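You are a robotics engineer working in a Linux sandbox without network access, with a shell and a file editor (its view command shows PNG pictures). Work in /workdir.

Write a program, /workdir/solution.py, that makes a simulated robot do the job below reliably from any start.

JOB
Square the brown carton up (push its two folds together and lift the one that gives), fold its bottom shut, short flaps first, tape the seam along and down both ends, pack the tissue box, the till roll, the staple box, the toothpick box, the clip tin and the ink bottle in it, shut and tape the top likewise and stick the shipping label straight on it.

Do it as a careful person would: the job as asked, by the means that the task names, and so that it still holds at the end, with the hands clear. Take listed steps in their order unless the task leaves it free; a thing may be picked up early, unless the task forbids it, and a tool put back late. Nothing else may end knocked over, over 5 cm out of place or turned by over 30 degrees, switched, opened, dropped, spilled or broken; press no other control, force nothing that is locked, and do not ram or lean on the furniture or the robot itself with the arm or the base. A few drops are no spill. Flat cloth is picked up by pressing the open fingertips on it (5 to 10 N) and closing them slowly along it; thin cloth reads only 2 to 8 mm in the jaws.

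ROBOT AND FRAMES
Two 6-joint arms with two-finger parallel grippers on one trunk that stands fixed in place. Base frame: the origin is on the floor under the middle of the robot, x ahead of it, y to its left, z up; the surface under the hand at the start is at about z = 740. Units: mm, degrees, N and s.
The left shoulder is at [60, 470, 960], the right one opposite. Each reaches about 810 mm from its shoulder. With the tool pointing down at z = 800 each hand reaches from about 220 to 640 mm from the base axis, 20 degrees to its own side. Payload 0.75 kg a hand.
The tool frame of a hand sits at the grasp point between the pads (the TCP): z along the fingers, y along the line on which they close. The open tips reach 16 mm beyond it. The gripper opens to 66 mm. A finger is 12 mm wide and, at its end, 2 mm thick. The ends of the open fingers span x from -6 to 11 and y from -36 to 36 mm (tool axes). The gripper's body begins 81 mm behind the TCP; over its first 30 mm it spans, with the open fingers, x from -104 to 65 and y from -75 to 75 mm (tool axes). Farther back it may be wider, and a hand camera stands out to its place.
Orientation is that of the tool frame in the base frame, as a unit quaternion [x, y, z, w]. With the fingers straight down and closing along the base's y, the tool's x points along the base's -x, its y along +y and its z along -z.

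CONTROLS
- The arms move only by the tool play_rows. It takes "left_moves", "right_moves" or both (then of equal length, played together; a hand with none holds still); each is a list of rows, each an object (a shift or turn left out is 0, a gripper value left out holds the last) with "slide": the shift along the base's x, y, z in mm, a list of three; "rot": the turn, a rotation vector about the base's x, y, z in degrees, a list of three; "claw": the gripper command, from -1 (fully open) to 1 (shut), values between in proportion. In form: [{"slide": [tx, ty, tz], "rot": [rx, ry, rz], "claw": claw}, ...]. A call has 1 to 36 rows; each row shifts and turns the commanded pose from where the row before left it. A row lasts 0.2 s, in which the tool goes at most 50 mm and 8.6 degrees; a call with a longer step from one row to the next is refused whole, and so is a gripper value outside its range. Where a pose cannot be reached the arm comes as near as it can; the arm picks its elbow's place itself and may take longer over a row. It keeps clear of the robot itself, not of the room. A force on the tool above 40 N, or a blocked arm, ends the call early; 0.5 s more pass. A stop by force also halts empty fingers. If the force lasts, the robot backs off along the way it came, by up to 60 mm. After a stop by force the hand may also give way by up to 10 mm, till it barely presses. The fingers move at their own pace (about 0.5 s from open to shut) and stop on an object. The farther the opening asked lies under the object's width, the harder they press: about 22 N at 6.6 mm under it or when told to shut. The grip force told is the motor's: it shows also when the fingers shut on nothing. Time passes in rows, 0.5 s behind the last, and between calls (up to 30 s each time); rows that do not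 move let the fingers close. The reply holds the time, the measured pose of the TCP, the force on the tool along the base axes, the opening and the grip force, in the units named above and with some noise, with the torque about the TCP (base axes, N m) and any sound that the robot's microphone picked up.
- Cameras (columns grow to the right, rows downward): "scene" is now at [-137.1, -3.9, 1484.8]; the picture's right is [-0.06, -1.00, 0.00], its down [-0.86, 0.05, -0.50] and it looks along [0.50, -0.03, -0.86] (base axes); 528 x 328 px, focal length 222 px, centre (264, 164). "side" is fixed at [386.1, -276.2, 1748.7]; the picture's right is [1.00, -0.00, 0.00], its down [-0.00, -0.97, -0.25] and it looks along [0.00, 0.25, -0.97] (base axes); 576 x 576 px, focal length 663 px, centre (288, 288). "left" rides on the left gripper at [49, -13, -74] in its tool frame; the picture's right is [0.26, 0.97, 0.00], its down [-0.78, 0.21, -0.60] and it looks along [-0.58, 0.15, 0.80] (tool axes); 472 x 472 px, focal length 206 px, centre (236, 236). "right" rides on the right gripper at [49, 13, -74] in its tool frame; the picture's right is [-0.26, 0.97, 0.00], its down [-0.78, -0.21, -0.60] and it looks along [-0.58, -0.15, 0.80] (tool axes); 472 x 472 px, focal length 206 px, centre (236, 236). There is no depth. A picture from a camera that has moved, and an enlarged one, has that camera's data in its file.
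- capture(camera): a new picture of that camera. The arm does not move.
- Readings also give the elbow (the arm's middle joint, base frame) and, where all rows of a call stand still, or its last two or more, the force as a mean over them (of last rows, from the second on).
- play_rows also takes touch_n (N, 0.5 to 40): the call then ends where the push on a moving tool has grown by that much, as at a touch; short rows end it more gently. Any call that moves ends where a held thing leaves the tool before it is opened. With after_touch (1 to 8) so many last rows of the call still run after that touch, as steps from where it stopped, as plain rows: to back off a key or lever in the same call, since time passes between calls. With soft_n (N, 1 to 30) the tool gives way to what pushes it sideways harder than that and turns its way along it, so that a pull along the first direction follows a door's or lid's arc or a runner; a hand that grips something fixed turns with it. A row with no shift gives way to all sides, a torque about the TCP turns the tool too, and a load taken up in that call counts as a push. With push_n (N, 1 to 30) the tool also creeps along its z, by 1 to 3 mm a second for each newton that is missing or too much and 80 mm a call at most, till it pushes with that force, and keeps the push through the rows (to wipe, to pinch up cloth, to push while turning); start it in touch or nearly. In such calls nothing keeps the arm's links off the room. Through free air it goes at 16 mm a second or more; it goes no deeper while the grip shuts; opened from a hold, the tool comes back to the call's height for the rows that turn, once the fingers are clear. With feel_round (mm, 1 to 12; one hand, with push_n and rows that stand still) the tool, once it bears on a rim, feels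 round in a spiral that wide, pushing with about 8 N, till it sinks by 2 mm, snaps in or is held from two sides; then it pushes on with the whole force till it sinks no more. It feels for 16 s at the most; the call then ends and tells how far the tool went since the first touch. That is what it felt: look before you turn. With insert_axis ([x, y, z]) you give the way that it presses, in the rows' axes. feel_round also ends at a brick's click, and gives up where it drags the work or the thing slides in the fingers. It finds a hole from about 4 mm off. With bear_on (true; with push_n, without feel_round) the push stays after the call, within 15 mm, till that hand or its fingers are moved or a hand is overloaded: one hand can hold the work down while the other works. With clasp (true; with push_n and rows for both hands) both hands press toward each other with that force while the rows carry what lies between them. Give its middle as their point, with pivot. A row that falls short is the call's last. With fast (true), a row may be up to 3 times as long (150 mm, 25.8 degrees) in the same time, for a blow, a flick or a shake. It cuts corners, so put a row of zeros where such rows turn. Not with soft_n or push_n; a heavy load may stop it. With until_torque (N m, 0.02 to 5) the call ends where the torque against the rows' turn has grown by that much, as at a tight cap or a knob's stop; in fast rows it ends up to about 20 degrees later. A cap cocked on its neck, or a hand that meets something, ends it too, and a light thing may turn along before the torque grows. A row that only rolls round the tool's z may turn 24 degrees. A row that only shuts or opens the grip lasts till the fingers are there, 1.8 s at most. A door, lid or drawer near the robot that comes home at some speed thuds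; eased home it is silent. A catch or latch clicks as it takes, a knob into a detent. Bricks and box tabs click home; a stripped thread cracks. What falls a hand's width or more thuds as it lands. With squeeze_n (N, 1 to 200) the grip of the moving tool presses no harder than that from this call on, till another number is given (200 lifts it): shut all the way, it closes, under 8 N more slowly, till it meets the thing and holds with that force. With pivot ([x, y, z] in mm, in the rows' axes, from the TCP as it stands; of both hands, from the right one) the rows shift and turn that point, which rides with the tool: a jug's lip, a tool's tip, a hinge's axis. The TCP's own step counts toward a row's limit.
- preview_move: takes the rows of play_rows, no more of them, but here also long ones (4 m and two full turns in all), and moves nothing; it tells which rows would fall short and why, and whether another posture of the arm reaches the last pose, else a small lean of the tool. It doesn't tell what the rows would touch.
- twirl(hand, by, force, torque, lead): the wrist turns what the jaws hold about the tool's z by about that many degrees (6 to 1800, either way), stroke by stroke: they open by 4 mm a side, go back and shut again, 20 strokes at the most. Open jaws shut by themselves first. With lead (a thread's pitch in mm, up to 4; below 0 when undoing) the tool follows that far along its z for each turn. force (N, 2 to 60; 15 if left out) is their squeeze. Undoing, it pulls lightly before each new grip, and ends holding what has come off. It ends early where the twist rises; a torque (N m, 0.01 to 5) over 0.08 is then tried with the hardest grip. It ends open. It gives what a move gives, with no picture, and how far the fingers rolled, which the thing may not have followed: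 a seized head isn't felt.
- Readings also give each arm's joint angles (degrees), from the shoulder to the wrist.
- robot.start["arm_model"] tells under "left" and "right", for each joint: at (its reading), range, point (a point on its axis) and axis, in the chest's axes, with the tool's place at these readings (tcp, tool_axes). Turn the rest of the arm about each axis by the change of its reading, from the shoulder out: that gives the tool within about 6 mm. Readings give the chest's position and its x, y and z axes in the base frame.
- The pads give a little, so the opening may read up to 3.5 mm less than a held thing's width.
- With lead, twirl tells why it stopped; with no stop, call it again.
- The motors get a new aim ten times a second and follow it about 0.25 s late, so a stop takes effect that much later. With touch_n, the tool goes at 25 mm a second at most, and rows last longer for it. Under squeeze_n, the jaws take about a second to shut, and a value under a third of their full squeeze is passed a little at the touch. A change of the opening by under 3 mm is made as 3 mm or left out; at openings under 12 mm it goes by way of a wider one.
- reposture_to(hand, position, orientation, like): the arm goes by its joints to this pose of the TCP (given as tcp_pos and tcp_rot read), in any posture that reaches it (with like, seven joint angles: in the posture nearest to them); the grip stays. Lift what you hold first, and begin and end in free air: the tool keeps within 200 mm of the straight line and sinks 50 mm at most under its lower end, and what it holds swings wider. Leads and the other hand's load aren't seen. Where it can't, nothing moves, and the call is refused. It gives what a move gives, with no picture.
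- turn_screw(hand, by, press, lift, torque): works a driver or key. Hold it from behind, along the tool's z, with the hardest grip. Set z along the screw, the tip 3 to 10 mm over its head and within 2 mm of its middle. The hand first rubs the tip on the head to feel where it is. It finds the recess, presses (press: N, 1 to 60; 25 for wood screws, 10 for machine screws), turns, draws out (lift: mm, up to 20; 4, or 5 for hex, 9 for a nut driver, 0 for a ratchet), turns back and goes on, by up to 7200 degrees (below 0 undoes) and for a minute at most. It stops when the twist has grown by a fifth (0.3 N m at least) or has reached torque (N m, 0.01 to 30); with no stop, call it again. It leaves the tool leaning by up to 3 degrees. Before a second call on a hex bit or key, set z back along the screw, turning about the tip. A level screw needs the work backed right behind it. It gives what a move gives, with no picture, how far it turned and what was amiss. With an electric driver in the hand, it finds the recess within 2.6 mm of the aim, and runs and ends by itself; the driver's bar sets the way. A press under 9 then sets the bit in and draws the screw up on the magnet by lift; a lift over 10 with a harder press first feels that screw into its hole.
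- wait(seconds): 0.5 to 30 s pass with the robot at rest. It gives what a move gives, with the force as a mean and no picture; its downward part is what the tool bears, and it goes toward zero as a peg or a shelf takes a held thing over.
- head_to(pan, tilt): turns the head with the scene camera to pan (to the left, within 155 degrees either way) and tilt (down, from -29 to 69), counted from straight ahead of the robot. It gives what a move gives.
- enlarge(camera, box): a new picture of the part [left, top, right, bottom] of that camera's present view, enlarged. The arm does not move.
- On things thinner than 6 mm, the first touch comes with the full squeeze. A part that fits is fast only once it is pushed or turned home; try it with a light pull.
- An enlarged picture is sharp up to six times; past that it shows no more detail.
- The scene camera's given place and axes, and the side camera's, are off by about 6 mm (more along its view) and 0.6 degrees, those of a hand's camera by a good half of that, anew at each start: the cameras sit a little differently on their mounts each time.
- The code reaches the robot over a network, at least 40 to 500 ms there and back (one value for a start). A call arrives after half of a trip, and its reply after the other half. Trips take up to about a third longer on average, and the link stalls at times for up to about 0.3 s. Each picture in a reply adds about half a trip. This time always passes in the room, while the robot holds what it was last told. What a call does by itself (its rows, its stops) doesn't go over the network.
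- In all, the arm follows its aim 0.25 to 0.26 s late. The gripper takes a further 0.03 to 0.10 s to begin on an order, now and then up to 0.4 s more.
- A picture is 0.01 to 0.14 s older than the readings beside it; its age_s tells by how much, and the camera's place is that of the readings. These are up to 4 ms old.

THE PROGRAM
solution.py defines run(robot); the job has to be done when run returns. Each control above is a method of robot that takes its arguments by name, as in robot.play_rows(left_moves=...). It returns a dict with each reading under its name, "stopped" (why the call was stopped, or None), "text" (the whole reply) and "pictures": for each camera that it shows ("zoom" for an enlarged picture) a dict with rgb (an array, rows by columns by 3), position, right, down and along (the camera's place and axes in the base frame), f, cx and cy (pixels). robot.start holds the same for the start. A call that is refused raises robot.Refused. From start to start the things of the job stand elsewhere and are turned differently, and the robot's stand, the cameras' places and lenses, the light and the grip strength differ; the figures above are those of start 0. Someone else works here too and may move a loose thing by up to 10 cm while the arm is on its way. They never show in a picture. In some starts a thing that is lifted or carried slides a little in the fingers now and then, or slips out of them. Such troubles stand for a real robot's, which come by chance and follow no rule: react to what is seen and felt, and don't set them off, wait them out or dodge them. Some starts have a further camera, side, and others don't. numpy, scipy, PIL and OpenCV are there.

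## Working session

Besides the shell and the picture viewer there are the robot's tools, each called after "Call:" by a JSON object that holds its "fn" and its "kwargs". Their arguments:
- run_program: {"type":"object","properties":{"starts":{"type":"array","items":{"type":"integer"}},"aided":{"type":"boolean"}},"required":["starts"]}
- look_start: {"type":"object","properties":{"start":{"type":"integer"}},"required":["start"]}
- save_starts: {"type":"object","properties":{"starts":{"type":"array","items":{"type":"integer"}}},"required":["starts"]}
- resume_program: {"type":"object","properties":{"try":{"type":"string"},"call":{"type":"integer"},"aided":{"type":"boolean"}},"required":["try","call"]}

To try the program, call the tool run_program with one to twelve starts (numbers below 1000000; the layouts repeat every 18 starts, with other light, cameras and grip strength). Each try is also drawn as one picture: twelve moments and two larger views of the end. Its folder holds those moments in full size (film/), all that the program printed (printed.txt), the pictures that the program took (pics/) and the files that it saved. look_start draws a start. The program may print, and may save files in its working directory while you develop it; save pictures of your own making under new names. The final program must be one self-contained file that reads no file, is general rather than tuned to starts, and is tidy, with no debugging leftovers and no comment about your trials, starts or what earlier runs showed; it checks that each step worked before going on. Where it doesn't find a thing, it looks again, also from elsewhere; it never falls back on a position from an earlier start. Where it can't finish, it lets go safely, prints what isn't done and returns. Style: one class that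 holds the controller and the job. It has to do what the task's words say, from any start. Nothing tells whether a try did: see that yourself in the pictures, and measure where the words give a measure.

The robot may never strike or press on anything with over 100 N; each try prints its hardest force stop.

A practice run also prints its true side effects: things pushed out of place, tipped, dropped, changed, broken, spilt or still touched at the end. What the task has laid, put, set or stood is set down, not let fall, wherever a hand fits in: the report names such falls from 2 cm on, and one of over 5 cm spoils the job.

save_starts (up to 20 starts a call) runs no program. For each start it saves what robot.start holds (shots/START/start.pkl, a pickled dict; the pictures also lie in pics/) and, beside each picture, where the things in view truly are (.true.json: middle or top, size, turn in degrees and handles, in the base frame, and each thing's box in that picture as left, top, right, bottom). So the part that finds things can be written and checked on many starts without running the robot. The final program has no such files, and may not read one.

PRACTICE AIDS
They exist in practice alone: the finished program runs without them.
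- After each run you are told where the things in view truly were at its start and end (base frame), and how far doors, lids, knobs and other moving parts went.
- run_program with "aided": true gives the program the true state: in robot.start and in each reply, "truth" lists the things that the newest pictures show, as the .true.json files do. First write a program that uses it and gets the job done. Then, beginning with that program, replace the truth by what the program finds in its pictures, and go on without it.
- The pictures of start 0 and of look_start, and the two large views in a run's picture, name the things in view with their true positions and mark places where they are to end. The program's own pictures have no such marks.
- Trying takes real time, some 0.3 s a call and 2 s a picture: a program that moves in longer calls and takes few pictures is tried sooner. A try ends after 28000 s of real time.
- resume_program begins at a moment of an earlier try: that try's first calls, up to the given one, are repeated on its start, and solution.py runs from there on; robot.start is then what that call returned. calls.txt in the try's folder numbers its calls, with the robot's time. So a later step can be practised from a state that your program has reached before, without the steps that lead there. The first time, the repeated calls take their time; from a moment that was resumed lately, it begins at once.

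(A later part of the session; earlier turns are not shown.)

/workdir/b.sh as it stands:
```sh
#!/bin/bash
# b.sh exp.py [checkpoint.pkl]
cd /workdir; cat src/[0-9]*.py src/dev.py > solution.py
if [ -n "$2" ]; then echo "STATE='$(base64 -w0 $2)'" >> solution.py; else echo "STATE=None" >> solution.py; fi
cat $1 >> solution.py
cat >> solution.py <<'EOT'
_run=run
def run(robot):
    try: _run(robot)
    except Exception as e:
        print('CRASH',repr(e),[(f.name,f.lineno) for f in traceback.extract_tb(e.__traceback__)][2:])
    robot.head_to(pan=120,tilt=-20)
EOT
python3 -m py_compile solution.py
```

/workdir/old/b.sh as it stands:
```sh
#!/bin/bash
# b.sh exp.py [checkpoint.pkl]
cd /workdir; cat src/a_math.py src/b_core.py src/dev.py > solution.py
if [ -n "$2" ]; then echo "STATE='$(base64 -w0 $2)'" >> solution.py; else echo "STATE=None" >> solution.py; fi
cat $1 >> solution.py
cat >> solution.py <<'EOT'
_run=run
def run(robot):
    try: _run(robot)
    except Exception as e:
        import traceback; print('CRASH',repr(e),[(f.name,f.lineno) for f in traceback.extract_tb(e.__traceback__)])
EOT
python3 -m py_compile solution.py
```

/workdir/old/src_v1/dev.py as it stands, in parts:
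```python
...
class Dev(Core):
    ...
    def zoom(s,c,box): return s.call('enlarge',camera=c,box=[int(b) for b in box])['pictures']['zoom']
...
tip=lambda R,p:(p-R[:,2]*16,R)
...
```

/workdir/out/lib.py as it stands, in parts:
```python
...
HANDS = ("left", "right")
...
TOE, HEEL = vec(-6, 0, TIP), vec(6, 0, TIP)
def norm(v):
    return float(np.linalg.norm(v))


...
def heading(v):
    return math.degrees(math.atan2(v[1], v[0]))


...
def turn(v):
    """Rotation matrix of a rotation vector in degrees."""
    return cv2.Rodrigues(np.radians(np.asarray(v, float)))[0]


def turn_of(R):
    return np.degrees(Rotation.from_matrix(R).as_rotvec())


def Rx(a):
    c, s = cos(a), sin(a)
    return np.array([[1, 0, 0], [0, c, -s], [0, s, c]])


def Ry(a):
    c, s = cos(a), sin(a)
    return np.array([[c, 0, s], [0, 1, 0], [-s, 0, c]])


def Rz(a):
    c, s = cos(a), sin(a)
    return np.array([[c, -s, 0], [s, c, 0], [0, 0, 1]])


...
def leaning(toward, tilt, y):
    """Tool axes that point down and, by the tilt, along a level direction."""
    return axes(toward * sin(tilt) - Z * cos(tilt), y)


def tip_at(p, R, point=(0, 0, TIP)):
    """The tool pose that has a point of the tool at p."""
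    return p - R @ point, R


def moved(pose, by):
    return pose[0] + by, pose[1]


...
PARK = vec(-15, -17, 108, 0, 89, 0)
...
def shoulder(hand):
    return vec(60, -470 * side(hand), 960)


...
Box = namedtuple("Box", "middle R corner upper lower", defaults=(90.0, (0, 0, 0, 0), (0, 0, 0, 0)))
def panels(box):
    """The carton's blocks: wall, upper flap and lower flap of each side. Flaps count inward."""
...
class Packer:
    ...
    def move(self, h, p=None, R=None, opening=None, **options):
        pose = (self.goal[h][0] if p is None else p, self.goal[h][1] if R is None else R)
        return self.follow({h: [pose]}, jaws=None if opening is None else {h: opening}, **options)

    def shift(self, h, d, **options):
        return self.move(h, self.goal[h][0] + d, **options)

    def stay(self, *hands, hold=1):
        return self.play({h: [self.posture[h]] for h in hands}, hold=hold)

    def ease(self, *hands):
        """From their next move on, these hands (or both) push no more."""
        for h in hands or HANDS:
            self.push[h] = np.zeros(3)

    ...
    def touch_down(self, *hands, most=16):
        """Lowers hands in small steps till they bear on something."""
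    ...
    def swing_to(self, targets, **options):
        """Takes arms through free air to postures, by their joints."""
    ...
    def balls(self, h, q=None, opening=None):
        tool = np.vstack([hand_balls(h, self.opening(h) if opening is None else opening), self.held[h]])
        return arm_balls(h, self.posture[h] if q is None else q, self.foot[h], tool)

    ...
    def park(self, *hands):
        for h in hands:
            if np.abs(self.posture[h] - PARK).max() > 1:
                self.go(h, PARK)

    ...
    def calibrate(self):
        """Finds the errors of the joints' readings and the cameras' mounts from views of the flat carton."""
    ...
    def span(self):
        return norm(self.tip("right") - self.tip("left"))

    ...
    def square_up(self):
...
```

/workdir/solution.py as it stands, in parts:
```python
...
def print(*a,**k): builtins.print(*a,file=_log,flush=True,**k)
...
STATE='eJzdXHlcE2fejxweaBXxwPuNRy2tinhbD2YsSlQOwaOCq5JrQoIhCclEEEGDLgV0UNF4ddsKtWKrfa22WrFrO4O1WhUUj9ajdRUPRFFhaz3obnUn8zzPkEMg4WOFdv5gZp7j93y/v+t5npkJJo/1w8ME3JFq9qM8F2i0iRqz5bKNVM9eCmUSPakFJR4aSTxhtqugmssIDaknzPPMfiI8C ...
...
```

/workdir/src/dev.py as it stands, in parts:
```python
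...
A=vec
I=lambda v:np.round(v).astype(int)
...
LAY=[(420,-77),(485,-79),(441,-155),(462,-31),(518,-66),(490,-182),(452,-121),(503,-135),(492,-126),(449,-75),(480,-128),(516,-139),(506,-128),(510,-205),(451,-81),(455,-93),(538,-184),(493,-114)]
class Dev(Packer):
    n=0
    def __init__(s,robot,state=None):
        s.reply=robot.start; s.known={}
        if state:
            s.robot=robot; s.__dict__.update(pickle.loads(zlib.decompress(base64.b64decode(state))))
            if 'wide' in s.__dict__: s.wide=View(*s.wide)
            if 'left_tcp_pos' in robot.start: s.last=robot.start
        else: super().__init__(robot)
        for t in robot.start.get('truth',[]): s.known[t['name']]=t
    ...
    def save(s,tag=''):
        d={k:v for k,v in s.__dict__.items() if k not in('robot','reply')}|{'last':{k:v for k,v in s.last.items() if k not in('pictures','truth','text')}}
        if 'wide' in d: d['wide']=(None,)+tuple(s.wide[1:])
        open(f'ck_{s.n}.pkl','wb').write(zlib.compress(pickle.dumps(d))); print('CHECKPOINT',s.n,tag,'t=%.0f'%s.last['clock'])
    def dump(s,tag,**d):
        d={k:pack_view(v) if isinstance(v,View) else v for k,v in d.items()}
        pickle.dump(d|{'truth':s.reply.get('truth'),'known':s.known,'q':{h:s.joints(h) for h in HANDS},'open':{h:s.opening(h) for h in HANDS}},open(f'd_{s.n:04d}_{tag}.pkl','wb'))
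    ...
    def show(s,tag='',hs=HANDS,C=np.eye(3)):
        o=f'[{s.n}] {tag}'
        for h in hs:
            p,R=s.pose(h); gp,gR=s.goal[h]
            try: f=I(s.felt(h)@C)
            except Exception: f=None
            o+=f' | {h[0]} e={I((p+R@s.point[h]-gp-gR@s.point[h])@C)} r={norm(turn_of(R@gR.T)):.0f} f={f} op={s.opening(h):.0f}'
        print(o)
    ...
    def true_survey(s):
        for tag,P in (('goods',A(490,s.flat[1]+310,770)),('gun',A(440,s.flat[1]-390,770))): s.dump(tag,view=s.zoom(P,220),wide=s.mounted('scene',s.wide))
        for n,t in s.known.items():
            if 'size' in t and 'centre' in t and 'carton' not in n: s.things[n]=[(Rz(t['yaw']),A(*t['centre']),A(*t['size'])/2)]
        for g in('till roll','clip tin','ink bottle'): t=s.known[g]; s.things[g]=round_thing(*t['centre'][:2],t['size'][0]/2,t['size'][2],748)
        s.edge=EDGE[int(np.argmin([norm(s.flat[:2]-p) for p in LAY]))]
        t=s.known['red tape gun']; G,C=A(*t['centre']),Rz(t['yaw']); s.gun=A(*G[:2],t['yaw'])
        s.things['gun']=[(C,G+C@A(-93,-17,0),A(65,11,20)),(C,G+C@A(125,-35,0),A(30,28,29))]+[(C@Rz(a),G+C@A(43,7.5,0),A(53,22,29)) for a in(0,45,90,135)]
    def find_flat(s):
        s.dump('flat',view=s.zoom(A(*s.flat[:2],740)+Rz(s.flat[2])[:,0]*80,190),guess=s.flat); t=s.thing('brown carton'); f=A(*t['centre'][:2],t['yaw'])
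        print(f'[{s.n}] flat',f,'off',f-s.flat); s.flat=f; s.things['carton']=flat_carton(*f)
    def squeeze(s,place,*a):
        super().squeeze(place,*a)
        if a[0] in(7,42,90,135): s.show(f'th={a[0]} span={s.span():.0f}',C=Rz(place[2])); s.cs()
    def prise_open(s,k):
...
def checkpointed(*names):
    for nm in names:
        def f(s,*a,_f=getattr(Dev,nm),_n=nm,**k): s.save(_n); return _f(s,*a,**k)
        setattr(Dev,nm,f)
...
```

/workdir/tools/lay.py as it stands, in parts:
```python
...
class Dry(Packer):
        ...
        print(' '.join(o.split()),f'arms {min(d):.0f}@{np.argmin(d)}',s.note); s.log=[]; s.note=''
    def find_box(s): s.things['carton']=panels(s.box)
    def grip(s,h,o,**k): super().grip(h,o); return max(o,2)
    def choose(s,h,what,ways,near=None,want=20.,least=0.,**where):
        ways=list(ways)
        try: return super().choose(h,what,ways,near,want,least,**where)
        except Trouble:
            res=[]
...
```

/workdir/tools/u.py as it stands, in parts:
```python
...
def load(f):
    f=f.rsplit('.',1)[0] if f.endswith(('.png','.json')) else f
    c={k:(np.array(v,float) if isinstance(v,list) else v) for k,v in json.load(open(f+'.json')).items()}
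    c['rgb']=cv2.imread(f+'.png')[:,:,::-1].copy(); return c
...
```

View /workdir/start0/pics/000_scene.png

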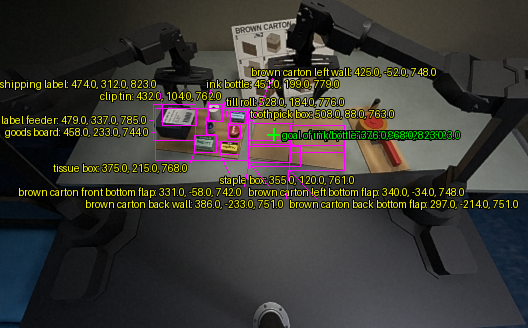

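View /workdir/start0/pics/000_side.png

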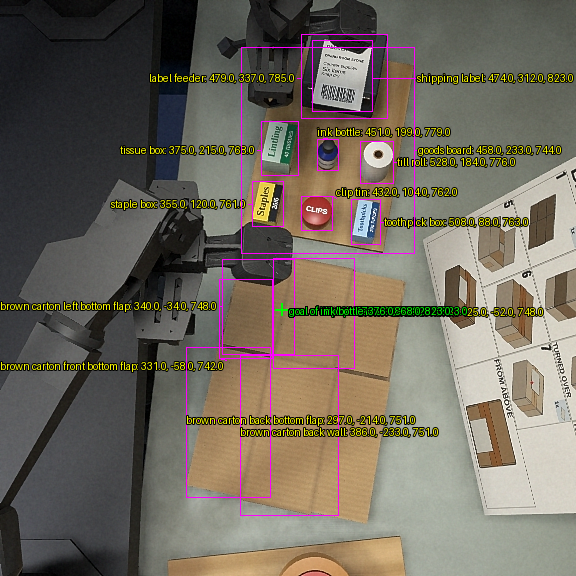

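```bash
cd /workdir && cat e.py; for r in 029 037 041 043; do echo "=== $r"; sed -n '/^STATE=/,$p' runs/${r}_start0/solution.py | tail -n +2 | cut -c1-260 | head -60; done; python3 -c "
import pickle,glob
d=pickle.load(open(sorted(glob.glob('runs/*/d_*_gun.pkl'))[-1],'rb'))
for k,v in d['known'].items(): print({a:b for a,b in v.items() if a!='box'})"
```

```text
def run(robot):
    b=Dev(robot,STATE)
    for st in ((130,53,56,40,1),(120,42,54,30,1),(110,32,52,25,.7),(100,20,44,25,.7),(92,8,34,25,.5),(85,3,30,25,0)):
        b.flat[:2]+=Rz(b.flat[2])[:2,0]*6; Packer.squeeze(b,b.flat,*st)
    u=Rz(b.flat[2])[:,0]; b.cs()
    b.follow({'left':[moved(b.goal['left'],-u*12+Z*10)],'right':[moved(b.goal['right'],u*50)]},step=6); b.cs()
    b.follow({'left':[moved(b.goal['left'],-u*20+Z*90)]})
    b.dump('tube',view=b.zoom(A(400,-150,820),200)); b.cs(); b.save()
    t=b.thing('brown carton'); th=b.thing('brown carton left wall')['now']; C=Rz(t['yaw']); u,v=C[:,0],C[:,1]
    mid=A(*t['centre'][:2],743.5)+80*(u*cos(th)+Z*sin(th))-v*36
    b.point={h:A(0,0,16) for h in HANDS}
    def poses(m,half=111,roll=0): return {h:[tip_at(m+side(h)*half*u,leaning(-side(h)*u,60,-side(h)*v)@Rz(side(h)*roll))] for h in HANDS}
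    b.follow(poses(mid,150),jaws={h:0 for h in HANDS}); b.follow(poses(mid,125)); b.settle(*HANDS); b.follow(poses(mid),step=5)
    Dev.verbose=True
    b.push={h:-side(h)*u*7 for h in HANDS}; b.follow(poses(mid),hold=1)
    for z in (40,80,120,140): b.follow(poses(mid+Z*z),step=8)
    b.zoom(A(400,-150,880),200)
    for r in (30,60,90,45): b.follow(poses(mid+Z*140,roll=r))
    b.zoom(A(400,-150,880),200); b.save()
=== 029
def run(robot):
    b=Dev(robot,STATE)
    pt=A(-6,0,16); tip=lambda R,p:(p-R@pt,R)
    P={h:b.goal[h][0]+b.goal[h][1]@pt for h in HANDS}; half=norm(P['left']-P['right'])/2
    def go(c,yaw,roll,tl,tr,F,half=half):
        M=Rz(yaw)@Rx(-roll); u,v,w=M.T
        b.push={'left':u*F,'right':-u*F}
        b.follow({'left':[tip(axes(-w*cos(tl)+u*sin(tl),v),c-u*half)],'right':[tip(axes(-w*cos(tr)-u*sin(tr),-v),c+u*half)]},step=12,swing=5)
    go(A(410,-130,975),-42,90,60,135,4)
    c=A(410,-130,876)
    go(c,-42,90,60,135,3); b.cs()
    go(c,-42,90,60,110,0,150); b.cs()
    b.follow({h:[(b.goal[h][0]+Z*120,b.goal[h][1])] for h in HANDS},claw={h:1 for h in HANDS})
    b.cap('side'); b.cs()
    pt=A(0,0,16); b.point={h:pt for h in HANDS}
    H={};N={};R={}
    for h in HANDS:
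        H[h],a,_=b.hinge(h+' bottom'); n=N[h]=np.cross(a,Z); R[h]=axes(-Z*cos(25)+n*sin(25),n*side(h)); print(H[h],n)
    qs={h:inverse(h,*tip(R[h],H[h]-N[h]*60+Z*70)) for h in HANDS}; print(qs,b.posture)
    b.swing_to(qs); b.follow({h:[tip(R[h],H[h]-N[h]*12+Z*60)] for h in HANDS}); b.settle(*HANDS); b.cs(); b.save()
    for ang in (10,30,50,70,90,70,50,30,60,90,105,120,135,110,80,50):
        r=np.interp(ang,[0,90,130],[58,55,42])
        b.follow({h:[tip(R[h],H[h]+(N[h]*sin(ang)+Z*cos(ang))*r+(Z*sin(ang)-N[h]*cos(ang))*5)] for h in HANDS},step=8); b.show(ang); b.cs()
    b.zoomat('scene',A(420,-130,900),200); b.cs(); b.save()
_run=run
def run(robot):
    try: _run(robot)
    except Exception as e:
        import traceback; print('CRASH',repr(e),[(f.name,f.lineno) for f in traceback.extract_tb(e.__traceback__)])
=== 037
def run(robot):
    b=Dev(robot,STATE)
    tip=lambda R,p:(p-R[:,2]*16,R)
    def frame():
        t=b.thing('brown carton inside'); return A(*t['top'][:2],918),Rz(t['yaw'])
    O,C=frame(); u,v=C[:,0],C[:,1]
    W=lambda a,c,z: O+C@A(a,c,z)
    up=lambda pose,d:(pose[0]+d,pose[1])
    def near(h,R): return min((R,R@Rz(180)),key=lambda R:norm(turn_of(R@b.goal[h][1].T)))
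    arc=lambda s,c,r,a,off=5:W(s*(105-r*sin(a)+off*cos(a)),c,r*cos(a)+off*sin(a))
    arcl=lambda s,c,r,a,off=6:W(c,s*(80-r*sin(a)+off*cos(a)),3.5+r*cos(a)+off*sin(a))
    RL=axes(-Z*cos(40)+u*sin(40),v); RR=near('right',axes(-Z,u)); print(b.posture, RR[:,0],RL[:,0])
    L=lambda a:tip(RL,arc(-1,-10,42,a)); Rr=lambda a:tip(RR,arc(1,15,71,a)-u*34)
    b.follow({h:[up(b.goal[h],Z*50+u*30*side(h))] for h in HANDS})
    b.follow({'left':[up(L(50),Z*30)],'right':[up(Rr(50),Z*60+u*30)]},claw={'right':-1})
    b.follow({'left':[L(a) for a in(50,70,90,105,105,105)],'right':[Rr(a) for a in(50,55,60,75,90,110)]},step=8); b.show(); b.zoomat('scene',O,170); b.cs()
    RL2=axes(-Z*cos(45)+Rz(-35)@X*sin(45),Rz(55)@X)
    L2=lambda a:tip(RL2,arcl(-1,-10,55,a))
    b.follow({'left':[L(90),up(L(90),Z*30-u*60),up(L2(-30),Z*50-u*60),L2(-30),L2(-10)]}); b.show(); b.zoomat('scene',O,170); b.cs(); b.save()
    for a in(15,35,55):
        b.follow({'left':[L2(a)]},step=6); b.show(a); b.cs()
    b.zoomat('scene',O,170); b.cs(); b.save()
    b.shift('right',Z*130); b.zoomat('scene',O,170); b.cs(); b.save()
    O,C=frame(); u,v=C[:,0],C[:,1]
    RR2=near('right',axes(-Z*cos(20)-u*sin(20),u))
    R2=lambda a:tip(RR2,arcl(1,10,55,a))
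    b.follow({'right':[up(R2(-20),Z*55),R2(-20)]},claw={'right':1})
    for a in(15,40,65,92):
        b.follow({'right':[R2(a)],'left':[L2(max(a,55))]},step=6); b.show(a); b.cs()
    b.zoomat('scene',O,170); b.save()
    b.follow({'right':[R2(65),R2(35),up(R2(20),Z*50)],'left':[L2(65),L2(35),up(L2(10),-v*30)]},step=10); b.zoomat('scene',O,170); b.cs(); b.save()
_run=run
def run(robot):
    try: _run(robot)
    except Exception as e:
        import traceback; print('CRASH',repr(e),[(f.name,f.lineno) for f in traceback.extract_tb(e.__traceback__)])
=== 041
def run(robot):
    b=Dev(robot,STATE)
    def frame():
        t=b.thing('brown carton inside'); return A(*t['top'][:2],918),Rz(t['yaw'])
    O,C=frame(); u,v=C[:,0],C[:,1]
    W=lambda a,c,z: O+C@A(a,c,z)
    arcl=lambda s,c,r,a,off=2:W(c,s*(80-r*sin(a)+off*cos(a)),3.5+r*cos(a)+off*sin(a))
    b.shift('left',-v*20+Z*40)
    R0=axes(-Z*cos(58)+u*sin(58),v)
    L=lambda a:tip(turn(-u*a)@R0,arcl(-1,-55,55,a))
    b.follow({'left':[up(L(0),Z*45-u*20)]},claw={'left':0.2}); b.settle('left'); b.follow({'left':[L(0)]},step=10)
    p,R=b.goal['right']; b.move('right',*tip(turn(-u*12)@R,p+R[:,2]*16-Z*8)); b.grip('left',0); b.show(); b.zoomat('scene',O,170); b.save()
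    for a in(0,10,20,35,50,60):
        b.push['left']=min(a/2,5)*v*cos(a)-Z*7; b.push['right']=-min(a/2,4)*v*cos(a)-Z*5
        b.follow({'left':[L(a)],'right':[b.goal['right']]},step=6); b.show(a); b.cs()
    b.zoomat('scene',O,170); b.cs(); b.save()
    b.push['right']=Z*0; b.push['left']=-Z*7; b.follow({'right':[up(b.goal['right'],Z*60)],'left':[L(60)]}); b.move('right',b.goal['right'][0]+Z*70,lean(40,15,b.goal['right'][1][:,1])); b.show(); b.zoomat('scene',O,170); b.cs(); b.save()
_run=run
def run(robot):
    try: _run(robot)
    except Exception as e:
        import traceback; print('CRASH',repr(e),[(f.name,f.lineno) for f in traceback.extract_tb(e.__traceback__)])
=== 043
def run(robot):
    b=Dev(robot,STATE)
    def frame():
        t=b.thing('brown carton inside'); return A(*t['top'][:2],918),Rz(t['yaw'])
    O,C=frame(); u,v=C[:,0],C[:,1]
    W=lambda a,c,z: O+C@A(a,c,z)
    arcl=lambda s,c,r,a,off=2:W(c,s*(80-r*sin(a)+off*cos(a)),3.5+r*cos(a)+off*sin(a))
    R0=axes(-Z*cos(45)-u*sin(45),v)
    Rr=lambda a:tip(turn(u*a)@R0,arcl(1,50,55,a))
    b.follow({'right':[up(Rr(0),Z*45+u*20)]},claw={'right':0.2}); b.settle('right'); b.follow({'right':[Rr(0)]},step=10); b.grip('right',0); print(b.posture)
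    b.push['right']=-Z*5
    b.follow({'right':[Rr(a) for a in(0,20,40,55,68)]},step=8); b.show(); b.zoomat('scene',O,170); b.cs()
    b.push['right']=Z*0; b.follow({'right':[Rr(50),Rr(35)]},step=10); b.grip('right',20); b.shift('right',-b.goal['right'][1][:,2]*60); b.cs()
    RP=axes(-Z*cos(20)-u*sin(20),v)
    P=lambda a:tip(RP,arcl(1,25,68,a,5)-v*34)
    b.follow({'right':[up(P(20),Z*30)]},claw={'right':-1}); b.follow({'right':[P(20),P(40),P(66)]},step=8); b.show(); b.zoomat('scene',O,170); b.cs(); b.save()
    b.push['left']=Z*0; b.grip('left',16); b.shift('left',-b.goal['left'][1][:,2]*70); b.cs()
    b.push['right']=-Z*12; b.follow({'right':[tip(RP,W(25,0,10))]},step=8); b.show(); b.zoomat('scene',O,170); b.cs(); b.save()
    O,C=frame(); u,v=C[:,0],C[:,1]
    RH=axes(-Z*cos(45)+u*sin(45),v)
    b.follow({'left':[tip(RH,W(-60,0,50))]},claw={'left':-0.3}); b.follow({'left':[tip(RH,W(-60,0,12))]},step=8)
    b.push['left']=-Z*14; b.move('left'); b.push['right']=Z*0; b.shift('right',Z*60+u*60); b.show(); b.zoomat('scene',O,170); b.cs(); b.save()
    G=A(381,-464,777); C=Rz(5); gx,gy=C[:,0],C[:,1]
    R=lambda a:axes(gx*cos(a)-Z*sin(a),gy)
    P=G+C@A(-90,-17,0)
    T=lambda p,a:(p-R(a)[:,2]*10,R(a))
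    b.move('right',*T(P+Z*200,60)); b.move('right',*T(P+Z*40,60)); b.settle('right'); b.move('right',*T(P,60),step=10); b.settle('right')
    print(b.grip('right',0))
    nose=G+C@A(153,-17,-29); r0=P-nose
    b.load['right']=(Z*2,A(0,0,10))
    b.follow({'right':[T(nose+turn(gy*a)@r0-gx*a*1.0,max(a,60)) for a in (20,40,60,75,90)]},step=12)
    b.load['right']=(Z*4,A(0,0,130))
    b.shift('right',Z*60,step=10); b.cap('right'); b.gs(); print(b.pose('right')); b.save()
_run=run
def run(robot):
    try: _run(robot)
    except Exception as e:
        import traceback; print('CRASH',repr(e),[(f.name,f.lineno) for f in traceback.extract_tb(e.__traceback__)])
{'name': 'brown carton', 'centre': [503.0, -136.0, 742.0], 'size': [210.0, 101.0, 4.0], 'yaw': -98.0, 'tilt': 0, 'foot_top_z': [740.0, 743.0]}
{'name': 'tissue box', 'centre': [421.0, 195.0, 768.0], 'size': [70.0, 46.0, 40.0], 'yaw': 68.0, 'tilt': 0, 'foot_top_z': [748.0, 788.0]}
{'name': 'brown carton inside', 'top': [458.0, -129.0, 823.0], 'size': [198.0, 148.0], 'yaw': -98.0}
{'name': 'till roll', 'centre': [565.0, 136.0, 776.0], 'size': [45.0, 45.0, 57.0], 'yaw': -22.0, 'tilt': 0, 'foot_top_z': [748.0, 805.0]}
{'name': 'staple box', 'centre': [384.0, 105.0, 761.0], 'size': [64.0, 38.0, 26.0], 'yaw': 68.0, 'tilt': 0, 'foot_top_z': [748.0, 774.0]}
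{'name': 'toothpick box', 'centre': [529.0, 46.0, 763.0], 'size': [60.0, 34.0, 30.0], 'yaw': 68.0, 'tilt': 0, 'foot_top_z': [748.0, 778.0]}
{'name': 'clip tin', 'centre': [456.0, 76.0, 762.0], 'size': [48.0, 47.0, 28.0], 'yaw': -22.0, 'tilt': 0, 'foot_top_z': [748.0, 776.0]}
{'name': 'ink bottle', 'centre': [493.0, 166.0, 779.0], 'size': [32.0, 31.0, 63.0], 'yaw': -22.0, 'tilt': 0, 'foot_top_z': [748.0, 811.0]}
{'name': 'shipping label', 'centre': [536.0, 272.0, 823.0], 'size': [76.0, 114.0, 0.0], 'yaw': -22.0, 'tilt': 0, 'foot_top_z': [822.0, 824.0]}
{'name': 'brown carton left bottom flap', 'centre': [419.0, -99.0, 748.0], 'handles': [[384.0, -120.0, 749.0]], 'moves': 'turns', 'axis': [-0.14, -0.99, 0.03], 'pivot': [460.0, -104.0, 748.0], 'now': 0.0, 'shut_open': [90.0, 0.0]}
{'name': 'goods board', 'centre': [506.0, 198.0, 744.0], 'size': [230.0, 340.0, 8.0], 'yaw': -22.0, 'tilt': 0, 'foot_top_z': [740.0, 748.0]}
{'name': 'brown carton front bottom flap', 'centre': [412.0, -123.0, 742.0], 'handles': [[385.0, -85.0, 742.0]], 'moves': 'turns', 'axis': [0.14, 0.99, 0.0], 'pivot': [452.0, -129.0, 742.0], 'now': 0.0, 'shut_open': [90.0, 0.0]}
{'name': 'label feeder', 'centre': [546.0, 296.0, 785.0], 'size': [120.0, 118.0, 75.0], 'yaw': -22.0, 'tilt': 0, 'foot_top_z': [748.0, 823.0]}
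{'name': 'brown carton left wall', 'centre': [506.0, -111.0, 748.0], 'moves': 'turns', 'axis': [-0.99, 0.14, 0.0], 'pivot': [495.0, -190.0, 749.0], 'now': 2.0, 'shut_open': [90.0, 0.0]}
{'name': 'brown carton back bottom flap', 'centre': [390.0, -282.0, 751.0], 'handles': [[354.0, -311.0, 751.0]], 'moves': 'turns', 'axis': [-0.14, -0.99, 0.0], 'pivot': [431.0, -287.0, 751.0], 'now': 0.0, 'shut_open': [90.0, 0.0]}
{'name': 'brown carton back wall', 'centre': [481.0, -294.0, 751.0], 'moves': 'turns', 'axis': [-0.99, 0.14, 0.0], 'pivot': [467.0, -398.0, 749.0], 'now': 178.0, 'shut_open': [90.0, 0.0]}
{'name': 'red tape gun', 'centre': [466.0, -515.0, 777.0], 'size': [307.0, 125.0, 58.0], 'yaw': -10.0, 'tilt': 0, 'foot_top_z': [748.0, 806.0], 'handles': [[370.0, -516.0, 777.0]]}
{'name': 'tape gun board', 'centre': [466.0, -519.0, 744.0], 'size': [150.0, 330.0, 8.0], 'yaw': -100.0, 'tilt': 0, 'foot_top_z': [740.0, 748.0]}
{'name': 'brown carton right bottom flap', 'centre': [391.0, -307.0, 745.0], 'handles': [[362.0, -277.0, 744.0]], 'moves': 'turns', 'axis': [0.14, 0.99, -0.03], 'pivot': [431.0, -312.0, 745.0], 'now': -0.0, 'shut_open': [90.0, 0.0]}
{'name': 'brown carton left top flap', 'centre': [593.0, -123.0, 748.0], 'handles': [[625.0, -127.0, 748.0]], 'moves': 'turns', 'axis': [0.14, 0.99, -0.03], 'pivot': [552.0, -117.0, 748.0], 'now': 0.0, 'shut_open': [90.0, 0.0]}
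{'name': 'brown carton front top flap', 'centre': [593.0, -148.0, 742.0], 'handles': [[625.0, -152.0, 742.0]], 'moves': 'turns', 'axis': [-0.14, -0.99, 0.0], 'pivot': [553.0, -142.0, 742.0], 'now': 0.0, 'shut_open': [90.0, 0.0]}
{'name': 'brown carton back top flap', 'centre': [571.0, -306.0, 751.0], 'handles': [[603.0, -311.0, 751.0]], 'moves': 'turns', 'axis': [0.14, 0.99, 0.0], 'pivot': [531.0, -301.0, 751.0], 'now': 0.0, 'shut_open': [90.0, 0.0]}
{'name': 'brown carton right wall', 'centre': [477.0, -319.0, 745.0], 'moves': 'turns', 'axis': [-0.99, 0.14, 0.0], 'pivot': [488.0, -240.0, 743.0], 'now': 2.0, 'shut_open': [90.0, 0.0]}
{'name': 'brown carton right top flap', 'centre': [564.0, -331.0, 745.0], 'handles': [[596.0, -335.0, 745.0]], 'moves': 'turns', 'axis': [-0.14, -0.99, 0.03], 'pivot': [524.0, -325.0, 745.0], 'now': -0.0, 'shut_open': [90.0, 0.0]}
```

```bash
cd /workdir && python3 - <<'EOF'
s=open('src/dev.py').read()
s=s.replace("class Dev(Packer):",'''SIDES=('front','right','back','left')
def true_box(truth,near):
    T={t['name'][13:]:t for t in truth if t['name'].startswith('brown carton')}
    now=lambda n,d=0:T.get(n,{}).get('now',d)
    cs=[now(n,None) for n in('left wall','right wall')]+[180-now('back wall') if 'back wall' in T else None]; cs=[c for c in cs if c is not None]
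    corner=np.mean(cs) if cs else 90.
    up,lo=(tuple(now(f'{k} {e} flap',d) for k in SIDES) for e,d in(('bottom',0),('top',0)))
    names=[n for k in SIDES for n in((k+' wall' if k!='front' else ''),k+' bottom flap',k+' top flap')]
    def res(x,R0):
        R=turn(x[3:6])@R0; P=panels(Box(x[:3],R,x[6],up,lo)); o=[[(x[6]-corner)*(3 if cs else .01)]]
        for i,n in enumerate(names):
            if n in T:
                o.append(P[i][1]-T[n]['centre'])
                if 'axis' in T[n]: o.append(60*np.cross(P[i][0][:,0 if i%3 else 2],T[n]['axis']))
        return np.concatenate(o)
    f,R0=min(((least_squares(res,np.r_[near.middle,0,0,0,corner],args=(near.R@M,)),near.R@M) for M in(np.eye(3),Rx(180),Ry(180),Rz(180))),key=lambda c:c[0].cost)
    x=f.x; R=turn(x[3:6])@R0; c=x[6]; sw=lambda a,o:tuple(a[i] for i in o)
    bs=[Box(x[:3],R,c,up,lo),Box(x[:3],R@Rz(180),c,sw(up,(2,3,0,1)),sw(lo,(2,3,0,1))),Box(x[:3],R@Rx(180),180-c,sw(lo,(2,1,0,3)),sw(up,(2,1,0,3))),Box(x[:3],R@Ry(180),180-c,sw(lo,(0,3,2,1)),sw(up,(0,3,2,1)))]
    return min(bs,key=lambda b:norm(turn_of(b.R@near.R.T)))
class Dev(Packer):''')
s=s.replace("    def squeeze(s,place,*a):",'''    def find_box(s):
        v=s.zoom(s.box.middle,210); b=true_box(s.reply['truth'],s.box)
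        if min(s.box.lower)>80: b=b._replace(lower=s.box.lower)
        s.dump('box',view=v,guess=tuple(s.box),true=tuple(b),balls=np.vstack([s.balls(h) for h in HANDS]))
        print(f'[{s.n}] box',I(b.middle),'yaw %.0f'%heading(b.R[:,0]),'off',I(b.middle-s.box.middle),I(turn_of(b.R@s.box.R.T)),'corner %.0f'%b.corner,I(b.upper),I(b.lower)); s.box=b; s.things['carton']=panels(b)
    def squeeze(s,place,*a):''')
s=s.replace("        if a[0] in(7,42,90,135): s.show(f'th={a[0]} span={s.span():.0f}',C=Rz(place[2])); s.cs()","        if a[0] in(135,): s.show(f'th={a[0]} span={s.span():.0f}',C=Rz(place[2]))")
open('src/dev.py','w').write(s)
EOF
cat > e.py <<'EOF'
checkpointed('square_up','stand_up')
def run(robot):
    b=Dev(robot); b.swing_to({h:PARK for h in HANDS}); b.calibrate(); b.true_survey(); b.square_up(); b.park('right'); b.find_box(); b.save()
EOF
./b.sh e.py
```

```text
(no output)
```

Call:
{"fn": "run_program", "kwargs": {"starts": [2,6], "aided": true}}

```text
start 2: the program ran to its end; ended at 259 s after 150 calls; force stops 1, the hardest at 48 N; side effects: none; picture: runs/058_start2/film.png
truly, at the start (base frame, mm): tissue box middle [403.0, 194.0, 768.0], turned 1.0 degrees; brown carton inside top [397.0, -146.0, 823.0], turned -102.0 degrees; till roll middle [406.0, 38.0, 776.0], turned -89.0 degrees; staple box middle [306.0, 192.0, 761.0], turned 1.0 degrees; toothpick box middle [309.0, 36.0, 763.0], turned 1.0 degrees; clip tin middle [308.0, 114.0, 762.0], turned -89.0 degrees; ink bottle middle [405.0, 116.0, 779.0], turned -89.0 degrees; shipping label middle [520.0, 118.0, 823.0], turned -89.0 degrees; brown carton back bottom flap middle [317.0, -292.0, 751.0], turned to 0.0 degrees (shut 90.0, open 0.0); brown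 carton front bottom flap middle [351.0, -136.0, 742.0], turned to 0.0 degrees (shut 90.0, open 0.0); brown carton left bottom flap middle [361.0, -112.0, 748.0], turned to 0.0 degrees (shut 90.0, open 0.0); brown carton back wall middle [406.0, -312.0, 751.0], turned to 178.0 degrees (shut 90.0, open 0.0); brown carton left wall middle [446.0, -131.0, 748.0], turned to 2.0 degrees (shut 90.0, open 0.0); brown carton back top flap middle [495.0, -331.0, 751.0], turned to 0.0 degrees (shut 90.0, open 0.0); brown carton left top flap middle [531.0, -150.0, 748.0], turned to 0.0 degrees (shut 90.0, open 0.0); brown carton front top flap middle [530.0, -175.0, 742.0], turned to 0.0 degrees (shut 90.0, open 0.0)
truly, at the end (base frame, mm): brown carton middle [379.0, -162.0, 742.0], turned -91.0 degrees; tissue box middle [404.0, 195.0, 768.0], turned 1.0 degrees; brown carton inside top [335.0, -161.0, 823.0], turned -91.0 degrees; till roll middle [406.0, 46.0, 776.0], turned -96.0 degrees; staple box middle [307.0, 194.0, 761.0], turned 1.0 degrees; toothpick box middle [309.0, 38.0, 763.0], turned 1.0 degrees; clip tin middle [308.0, 116.0, 762.0], turned -89.0 degrees; ink bottle middle [405.0, 117.0, 779.0], turned -89.0 degrees; shipping label middle [519.0, 119.0, 823.0], turned -89.0 degrees; red tape gun middle [424.0, -548.0, 777.0], turned 2.0 degrees; tape gun board middle [425.0, -551.0, 744.0], turned -88.0 degrees; brown carton right bottom flap middle [289.0, -345.0, 745.0], turned to -0.0 degrees (shut 90.0, open 0.0); brown carton right wall middle [376.0, -347.0, 745.0], turned to 2.0 degrees (shut 90.0, open 0.0); brown carton back bottom flap middle [285.0, -320.0, 751.0], turned to 0.0 degrees (shut 90.0, open 0.0); brown carton back wall middle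 [377.0, -322.0, 751.0], turned to 178.0 degrees (shut 90.0, open 0.0); brown carton back top flap middle [468.0, -323.0, 751.0], turned to 0.0 degrees (shut 90.0, open 0.0)
truly, parts that move: brown carton back bottom flap turns from 90 (shut) to 0 (open) degrees: 0 at the start, 0 to 0 on the way, 0 at the end; brown carton front bottom flap turns from 90 (shut) to 0 (open) degrees: 0 at the start, 0 to 0.1 on the way, 0.1 at the end; brown carton left bottom flap turns from 90 (shut) to 0 (open) degrees: 0 at the start, 0 to 0.4 on the way, 0.2 at the end; brown carton back wall turns from 90 (shut) to 0 (open) degrees: 178 at the start, 178 to 178 on the way, 178 at the end; brown carton left wall turns from 90 (shut) to 0 (open) degrees: 2 at the start, 2 to 2 on the way, 2 at the end; brown carton back top flap turns from 90 (shut) to 0 (open) degrees: 0 at the start, 0 to 0 on the way, 0 at the end; brown carton left top flap turns from 90 (shut) to 0 (open) degrees: 0 at the start, 0 to 0 on the way, 0 at the end; brown carton front top flap turns from 90 (shut) to 0 (open) degrees: 0 at the start, 0 to 0 on the way, 0 at the end

start 6: the program ran to its end; ended at 203 s after 114 calls; force stops 0; side effects: none; picture: runs/058_start6/film.png
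truly, at the start (base frame, mm): brown carton middle [451.0, -121.0, 742.0], turned -82.0 degrees; tissue box middle [427.0, 228.0, 768.0], turned 2.0 degrees; brown carton inside top [407.0, -127.0, 823.0], turned -82.0 degrees; till roll middle [433.0, 73.0, 776.0], turned -88.0 degrees; staple box middle [330.0, 225.0, 761.0], turned 2.0 degrees; toothpick box middle [336.0, 69.0, 763.0], turned 2.0 degrees; clip tin middle [333.0, 147.0, 762.0], turned -88.0 degrees; ink bottle middle [430.0, 150.0, 779.0], turned -88.0 degrees; shipping label middle [545.0, 155.0, 823.0], turned -88.0 degrees; goods board middle [465.0, 152.0, 744.0], turned -88.0 degrees; brown carton left bottom flap middle [361.0, -108.0, 748.0], turned to 0.0 degrees (shut 90.0, open 0.0); brown carton front bottom flap middle [361.0, -133.0, 742.0], turned to 0.0 degrees (shut 90.0, open 0.0); label feeder middle [571.0, 156.0, 785.0], turned -88.0 degrees; brown carton left wall middle [448.0, -96.0, 748.0], turned to 2.0 degrees (shut 90.0, open 0.0); brown carton back bottom flap middle [383.0, -292.0, 751.0], turned to 0.0 degrees (shut 90.0, open 0.0); brown carton left top flap middle [534.0, -84.0, 748.0], turned to 0.0 degrees (shut 90.0, open 0.0)
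truly, at the end (base frame, mm): brown carton middle [470.0, -198.0, 742.0], turned -55.0 degrees; tissue box middle [427.0, 229.0, 768.0], turned 2.0 degrees; brown carton inside top [433.0, -224.0, 823.0], turned -55.0 degrees; till roll middle [433.0, 73.0, 776.0], turned -88.0 degrees; staple box middle [330.0, 225.0, 761.0], turned 2.0 degrees; toothpick box middle [336.0, 69.0, 763.0], turned 2.0 degrees; clip tin middle [333.0, 147.0, 762.0], turned -88.0 degrees; ink bottle middle [430.0, 151.0, 779.0], turned -88.0 degrees; shipping label middle [545.0, 155.0, 823.0], turned -88.0 degrees; brown carton back bottom flap middle [412.0, -275.0, 903.0], turned to 0.0 degrees (shut 90.0, open 0.0); red tape gun middle [436.0, -486.0, 777.0], turned -1.0 degrees; brown carton right bottom flap middle [469.0, -348.0, 822.0], turned to -0.0 degrees (shut 90.0, open 0.0); tape gun board middle [438.0, -490.0, 744.0], turned -91.0 degrees; brown carton back wall middle [487.0, -222.0, 903.0], turned to 100.7 degrees (shut 90.0, open 0.0); brown carton right wall middle [540.0, -297.0, 822.0], turned to 79.3 degrees (shut 90.0, open 0.0); brown carton front bottom flap middle [395.0, -251.0, 742.0], turned to 0.0 degrees (shut 90.0, open 0.0)
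truly, parts that move: brown carton left bottom flap turns from 90 (shut) to 0 (open) degrees: 0 at the start, 0 to 0 on the way, 0 at the end; brown carton front bottom flap turns from 90 (shut) to 0 (open) degrees: 0 at the start, 0 to 0 on the way, 0 at the end; brown carton left wall turns from 90 (shut) to 0 (open) degrees: 2 at the start, 2 to 135 on the way, 79.3 at the end; brown carton back bottom flap turns from 90 (shut) to 0 (open) degrees: 0 at the start, 0 to 0 on the way, 0 at the end; brown carton left top flap turns from 90 (shut) to 0 (open) degrees: 0 at the start, 0 to 0 on the way, 0 at the end; brown carton back wall turns from 90 (shut) to 0 (open) degrees: 178 at the start, 45 to 178 on the way, 100.7 at the end; brown carton right bottom flap turns from 90 (shut) to 0 (open) degrees: -0 at the start, -0 to -0 on the way, -0 at the end; brown carton front top flap turns from 90 (shut) to 0 (open) degrees: 0 at the start, 0 to 0.7 on the way, 0.7 at the end
```

```bash
cd /workdir && tail -n 40 runs/058_*/log.txt | cut -c1-220
```

```text
==> runs/058_start2/log.txt <==
views 21 flat [ 441.4 -149.2 -101.8]
CHECKPOINT 48 square_up t=90
[49] flat [ 441. -155. -102.] off [-0.4 -5.8 -0.2]
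[57] flat [ 409. -158. -109.] off [ 3.5  3.4 -0.4]
[64] flat [ 409. -158. -109.] off [ 24.5 -24.7  -4.8]
[71] flat [ 409. -158. -109.] off [ 24.5 -24.7  -4.8]
   [86] STOP stopped in row 4 (right hand): the force on the tool passed its limit at 48 N (the readings are from after the
prise 0.5 False
[89] flat [ 381. -127. -102.] off [-21.9  48.9   7. ]
[96] flat [ 381. -130. -102.] off [-2.9  3.3  2.3]
[103] flat [ 423. -111.  -94.] off [ 2.   0.7 -2.3]
[110] flat [ 385. -150.  -94.] off [-19.6  11.4  15. ]
prise 2 True
[138] th=135 span=135 | l e=[ 9  4 -1] r=1 f=[-17  -9  14] op=24 | r e=[-4 -2  3] r=0 f=[ 3 -3  5] op=24
[149] box [ 378 -242  746] yaw -91 off [ -5   1 -75] [0 0 3] corner 2 [0 0 0 0] [0 0 0 0]
CRASH PicklingError("Can't pickle <class '<run_path>.Box'>: import of module '<run_path>' failed") [('f', 1076), ('square_up', 960), ('f', 1076), ('save', 1013)]

==> runs/058_start6/log.txt <==
views 21 flat [ 449.6 -124.1  -82.6]
CHECKPOINT 51 square_up t=92
[52] flat [ 451. -121.  -82.] off [1.4 3.1 0.6]
[60] flat [ 412. -118.  -65.] off [ 26.8  11.4 -18. ]
[67] flat [ 397. -121.  -57.] off [ 10.3  11.1 -10.7]
[74] flat [ 394. -126.  -55.] off [ 7.1  5.4 -8.5]
prise 0.5 True
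[102] th=135 span=151 | l e=[-2  0 -2] r=1 f=[19 -2  0] op=24 | r e=[ 1 -1  2] r=0 f=[-2 -3  4] op=24
[113] box [ 478 -210  822] yaw -55 off [-2  4  1] [0 0 0] corner 79 [0 0 0 0] [0 0 0 0]
CRASH PicklingError("Can't pickle <class '<run_path>.Box'>: import of module '<run_path>' failed") [('f', 1076), ('square_up', 960), ('f', 1076), ('save', 1013)]
```

```bash
cd /workdir && python3 - <<'EOF'
s=open('src/dev.py').read()
s=s.replace("        if 'wide' in d: d['wide']","        if 'box' in d: d['box']=tuple(s.box)\n        if 'wide' in d: d['wide']")
s=s.replace("            if 'wide' in s.__dict__:","            if 'box' in s.__dict__: s.box=Box(*s.box)\n            if 'wide' in s.__dict__:")
open('src/dev.py','w').write(s)
EOF
cat > e.py <<'EOF'
def run(robot):
    b=Dev(robot,STATE); b.find_flat()
    h='right'; sgn=-1
    for tilt,op,F,roll in ((10,8,7,0),(25,8,7,0),(38,8,7,0),(25,0,7,0),(25,40,7,0),(25,8,15,0),(0,8,7,0),(0,40,7,0),(25,8,3,0),(25,0,7,90),(25,66,7,0)):
        on=A(*b.flat[:2],753)+Rz(b.flat[2])@A(85,0,0); C=Rz(heading(on-shoulder(h))); R=leaning(C[:,0],tilt,C[:,1])@Rz(roll); b.point[h]=HEEL if not roll else A(0,0,16)
        P=tip_at(on,R,b.point[h]); b.move(h,*moved(P,30*Z),opening=op); b.move(h,*moved(P,3*Z)); b.touch_down(h); z=b.tip(h)[2]
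        b.push[h]=-Z*F; b.stay(h); t0=b.tip(h); b.shift(h,X*sgn*40,step=10,hold=1); b.show(f'tilt {tilt} op {op} F {F} z {z:.1f} moved {I(b.tip(h)-t0)}',hs=[h]); b.ease(); b.shift(h,Z*40)
        b.find_flat(); sgn=-1 if b.flat[0]>420 else 1
EOF
./b.sh e.py runs/058_start2/ck_48.pkl
```

```text
(no output)
```

Call:
{"fn": "resume_program", "kwargs": {"try": "058_start2", "call": 48, "aided": true}}

```text
start 2: the program ran to its end; ended at 207 s after 106 calls; force stops 0; side effects: none; picture: runs/059_start2/film.png
truly, at the start (base frame, mm): tissue box middle [403.0, 194.0, 768.0], turned 1.0 degrees; brown carton inside top [397.0, -146.0, 823.0], turned -102.0 degrees; till roll middle [406.0, 38.0, 776.0], turned -89.0 degrees; staple box middle [306.0, 192.0, 761.0], turned 1.0 degrees; toothpick box middle [309.0, 36.0, 763.0], turned 1.0 degrees; clip tin middle [308.0, 114.0, 762.0], turned -89.0 degrees; ink bottle middle [405.0, 116.0, 779.0], turned -89.0 degrees; shipping label middle [520.0, 118.0, 823.0], turned -89.0 degrees; brown carton back bottom flap middle [317.0, -292.0, 751.0], turned to 0.0 degrees (shut 90.0, open 0.0); brown carton front bottom flap middle [351.0, -136.0, 742.0], turned to 0.0 degrees (shut 90.0, open 0.0); brown carton left bottom flap middle [361.0, -112.0, 748.0], turned to 0.0 degrees (shut 90.0, open 0.0); brown carton back wall middle [406.0, -312.0, 751.0], turned to 178.0 degrees (shut 90.0, open 0.0); brown carton left wall middle [446.0, -131.0, 748.0], turned to 2.0 degrees (shut 90.0, open 0.0); brown carton back top flap middle [495.0, -331.0, 751.0], turned to 0.0 degrees (shut 90.0, open 0.0); brown carton left top flap middle [531.0, -150.0, 748.0], turned to 0.0 degrees (shut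 90.0, open 0.0); brown carton front top flap middle [530.0, -175.0, 742.0], turned to 0.0 degrees (shut 90.0, open 0.0)
truly, at the end (base frame, mm): brown carton middle [415.0, -162.0, 742.0], turned -107.0 degrees; tissue box middle [403.0, 194.0, 768.0], turned 1.0 degrees; brown carton inside top [373.0, -149.0, 823.0], turned -107.0 degrees; till roll middle [406.0, 38.0, 776.0], turned -89.0 degrees; staple box middle [306.0, 192.0, 761.0], turned 1.0 degrees; toothpick box middle [309.0, 36.0, 763.0], turned 1.0 degrees; clip tin middle [308.0, 114.0, 762.0], turned -89.0 degrees; ink bottle middle [405.0, 116.0, 779.0], turned -89.0 degrees; shipping label middle [520.0, 118.0, 823.0], turned -89.0 degrees; brown carton back top flap middle [455.0, -342.0, 751.0], turned to 0.0 degrees (shut 90.0, open 0.0); brown carton back wall middle [368.0, -315.0, 751.0], turned to 178.0 degrees (shut 90.0, open 0.0); brown carton front top flap middle [503.0, -190.0, 742.0], turned to 0.0 degrees (shut 90.0, open 0.0); brown carton left top flap middle [506.0, -164.0, 748.0], turned to 0.0 degrees (shut 90.0, open 0.0); brown carton left wall middle [423.0, -138.0, 748.0], turned to 2.0 degrees (shut 90.0, open 0.0); brown carton back bottom flap middle [281.0, -288.0, 751.0], turned to 0.0 degrees (shut 90.0, open 0.0); brown carton front bottom flap middle [328.0, -135.0, 742.0], turned to 0.0 degrees (shut 90.0, open 0.0)
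truly, parts that move: brown carton back bottom flap turns from 90 (shut) to 0 (open) degrees: 0 at the start, 0 to 0 on the way, 0 at the end; brown carton front bottom flap turns from 90 (shut) to 0 (open) degrees: 0 at the start, 0 to 0 on the way, 0 at the end; brown carton left bottom flap turns from 90 (shut) to 0 (open) degrees: 0 at the start, 0 to 0 on the way, 0 at the end; brown carton back wall turns from 90 (shut) to 0 (open) degrees: 178 at the start, 178 to 178 on the way, 178 at the end; brown carton left wall turns from 90 (shut) to 0 (open) degrees: 2 at the start, 2 to 2 on the way, 2 at the end; brown carton back top flap turns from 90 (shut) to 0 (open) degrees: 0 at the start, 0 to 0 on the way, 0 at the end; brown carton left top flap turns from 90 (shut) to 0 (open) degrees: 0 at the start, 0 to 0 on the way, 0 at the end; brown carton front top flap turns from 90 (shut) to 0 (open) degrees: 0 at the start, 0 to 0 on the way, 0 at the end
```

```bash
cd /workdir && cat runs/059_*/log.txt | cut -c1-220
```

```text
[49] flat [ 441. -155. -102.] off [-0.4 -5.8 -0.2]
[55] tilt 10 op 8 F 7 z 754.4 moved [-39  -4   0] | r e=[ 3 -2  0] r=0 f=[-1  1 -5] op=7
[57] flat [ 407. -160. -105.] off [-34.  -5.  -3.]
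[63] tilt 25 op 8 F 7 z 755.2 moved [32  5  0] | r e=[-7  4  0] r=1 f=[  7   0 -15] op=7
[65] flat [ 440. -155. -104.] off [33.  5.  1.]
[70] tilt 38 op 8 F 7 z 756.0 moved [-35  -3   0] | r e=[ 4 -2  0] r=1 f=[-7 -2  7] op=7
[72] flat [ 409. -157. -105.] off [-31.  -2.  -1.]
   [73] right hand out of reach, approached as far as the arm can: row 2 (row 2: the arm can't take that pose from this posture; short by 9.0 mm and 4.0 degrees)
[81] tilt 25 op 0 F 7 z 756.0 moved [31  3  0] | r e=[-16   3   0] r=7 f=[-39 -41 -33] op=0
   [82] right hand out of reach, approached as far as the arm can: row 1 (row 1: the arm can't take that pose from this posture; short by 8.0 mm and 0.0 degrees)
[83] flat [ 432. -155. -103.] off [23.  2.  2.]
   [84] right hand out of reach, approached as far as the arm can: row 1 (row 1: the arm can't take that pose from this posture; short by 28.0 mm and 2.0 degrees)
[89] tilt 25 op 40 F 7 z 755.6 moved [-31  -7   0] | r e=[19 -2  1] r=9 f=[  -8   43 -147] op=40
[91] flat [ 406. -158. -103.] off [-26.  -3.   0.]
[97] tilt 25 op 8 F 15 z 755.8 moved [24  8 -1] | r e=[-2 12  0] r=9 f=[  96   29 -232] op=8
[99] flat [ 433. -151. -102.] off [27.  7.  1.]
   [100] right hand out of reach, approached as far as the arm can: row 3 (row 3: joint 4 at its end (1 is at the shoulder); short by 3.0 mm and 3.0 degrees)
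[106] tilt 0 op 8 F 7 z 754.9 moved [-40  -6   0] | r e=[ 11 -10  -1] r=19 f=[-195 -121  208] op=8
[108] flat [ 399. -157. -105.] off [-34.  -6.  -3.]
[115] tilt 0 op 40 F 7 z 755.6 moved [34  1  0] | r e=[ 3 -5 -1] r=19 f=[-187 -110  177] op=40
[117] flat [ 431. -156. -103.] off [32.  1.  2.]
   [118] right hand out of reach, approached as far as the arm can: row 4 (row 4: the arm can't take that pose from this posture; short by 5.0 mm and 4.0 degrees)
[127] tilt 25 op 8 F 3 z 755.8 moved [-32  -5   9] | r e=[21 -9  9] r=10 f=[-121  -40   32] op=8
[129] flat [ 429. -156. -103.] off [-2.  0.  0.]
[139] tilt 25 op 0 F 7 z 755.7 moved [-40  -3   3] | r e=[ 15 -22   4] r=13 f=[ -10   -7 -217] op=0
[141] flat [ 414. -161. -106.] off [-15.  -5.  -3.]
[151] tilt 25 op 66 F 7 z 756.5 moved [30  4  1] | r e=[ 8 -3  2] r=9 f=[ 701  373 -818] op=66
[153] flat [ 415. -162. -107.] off [ 1. -1. -1.]
```

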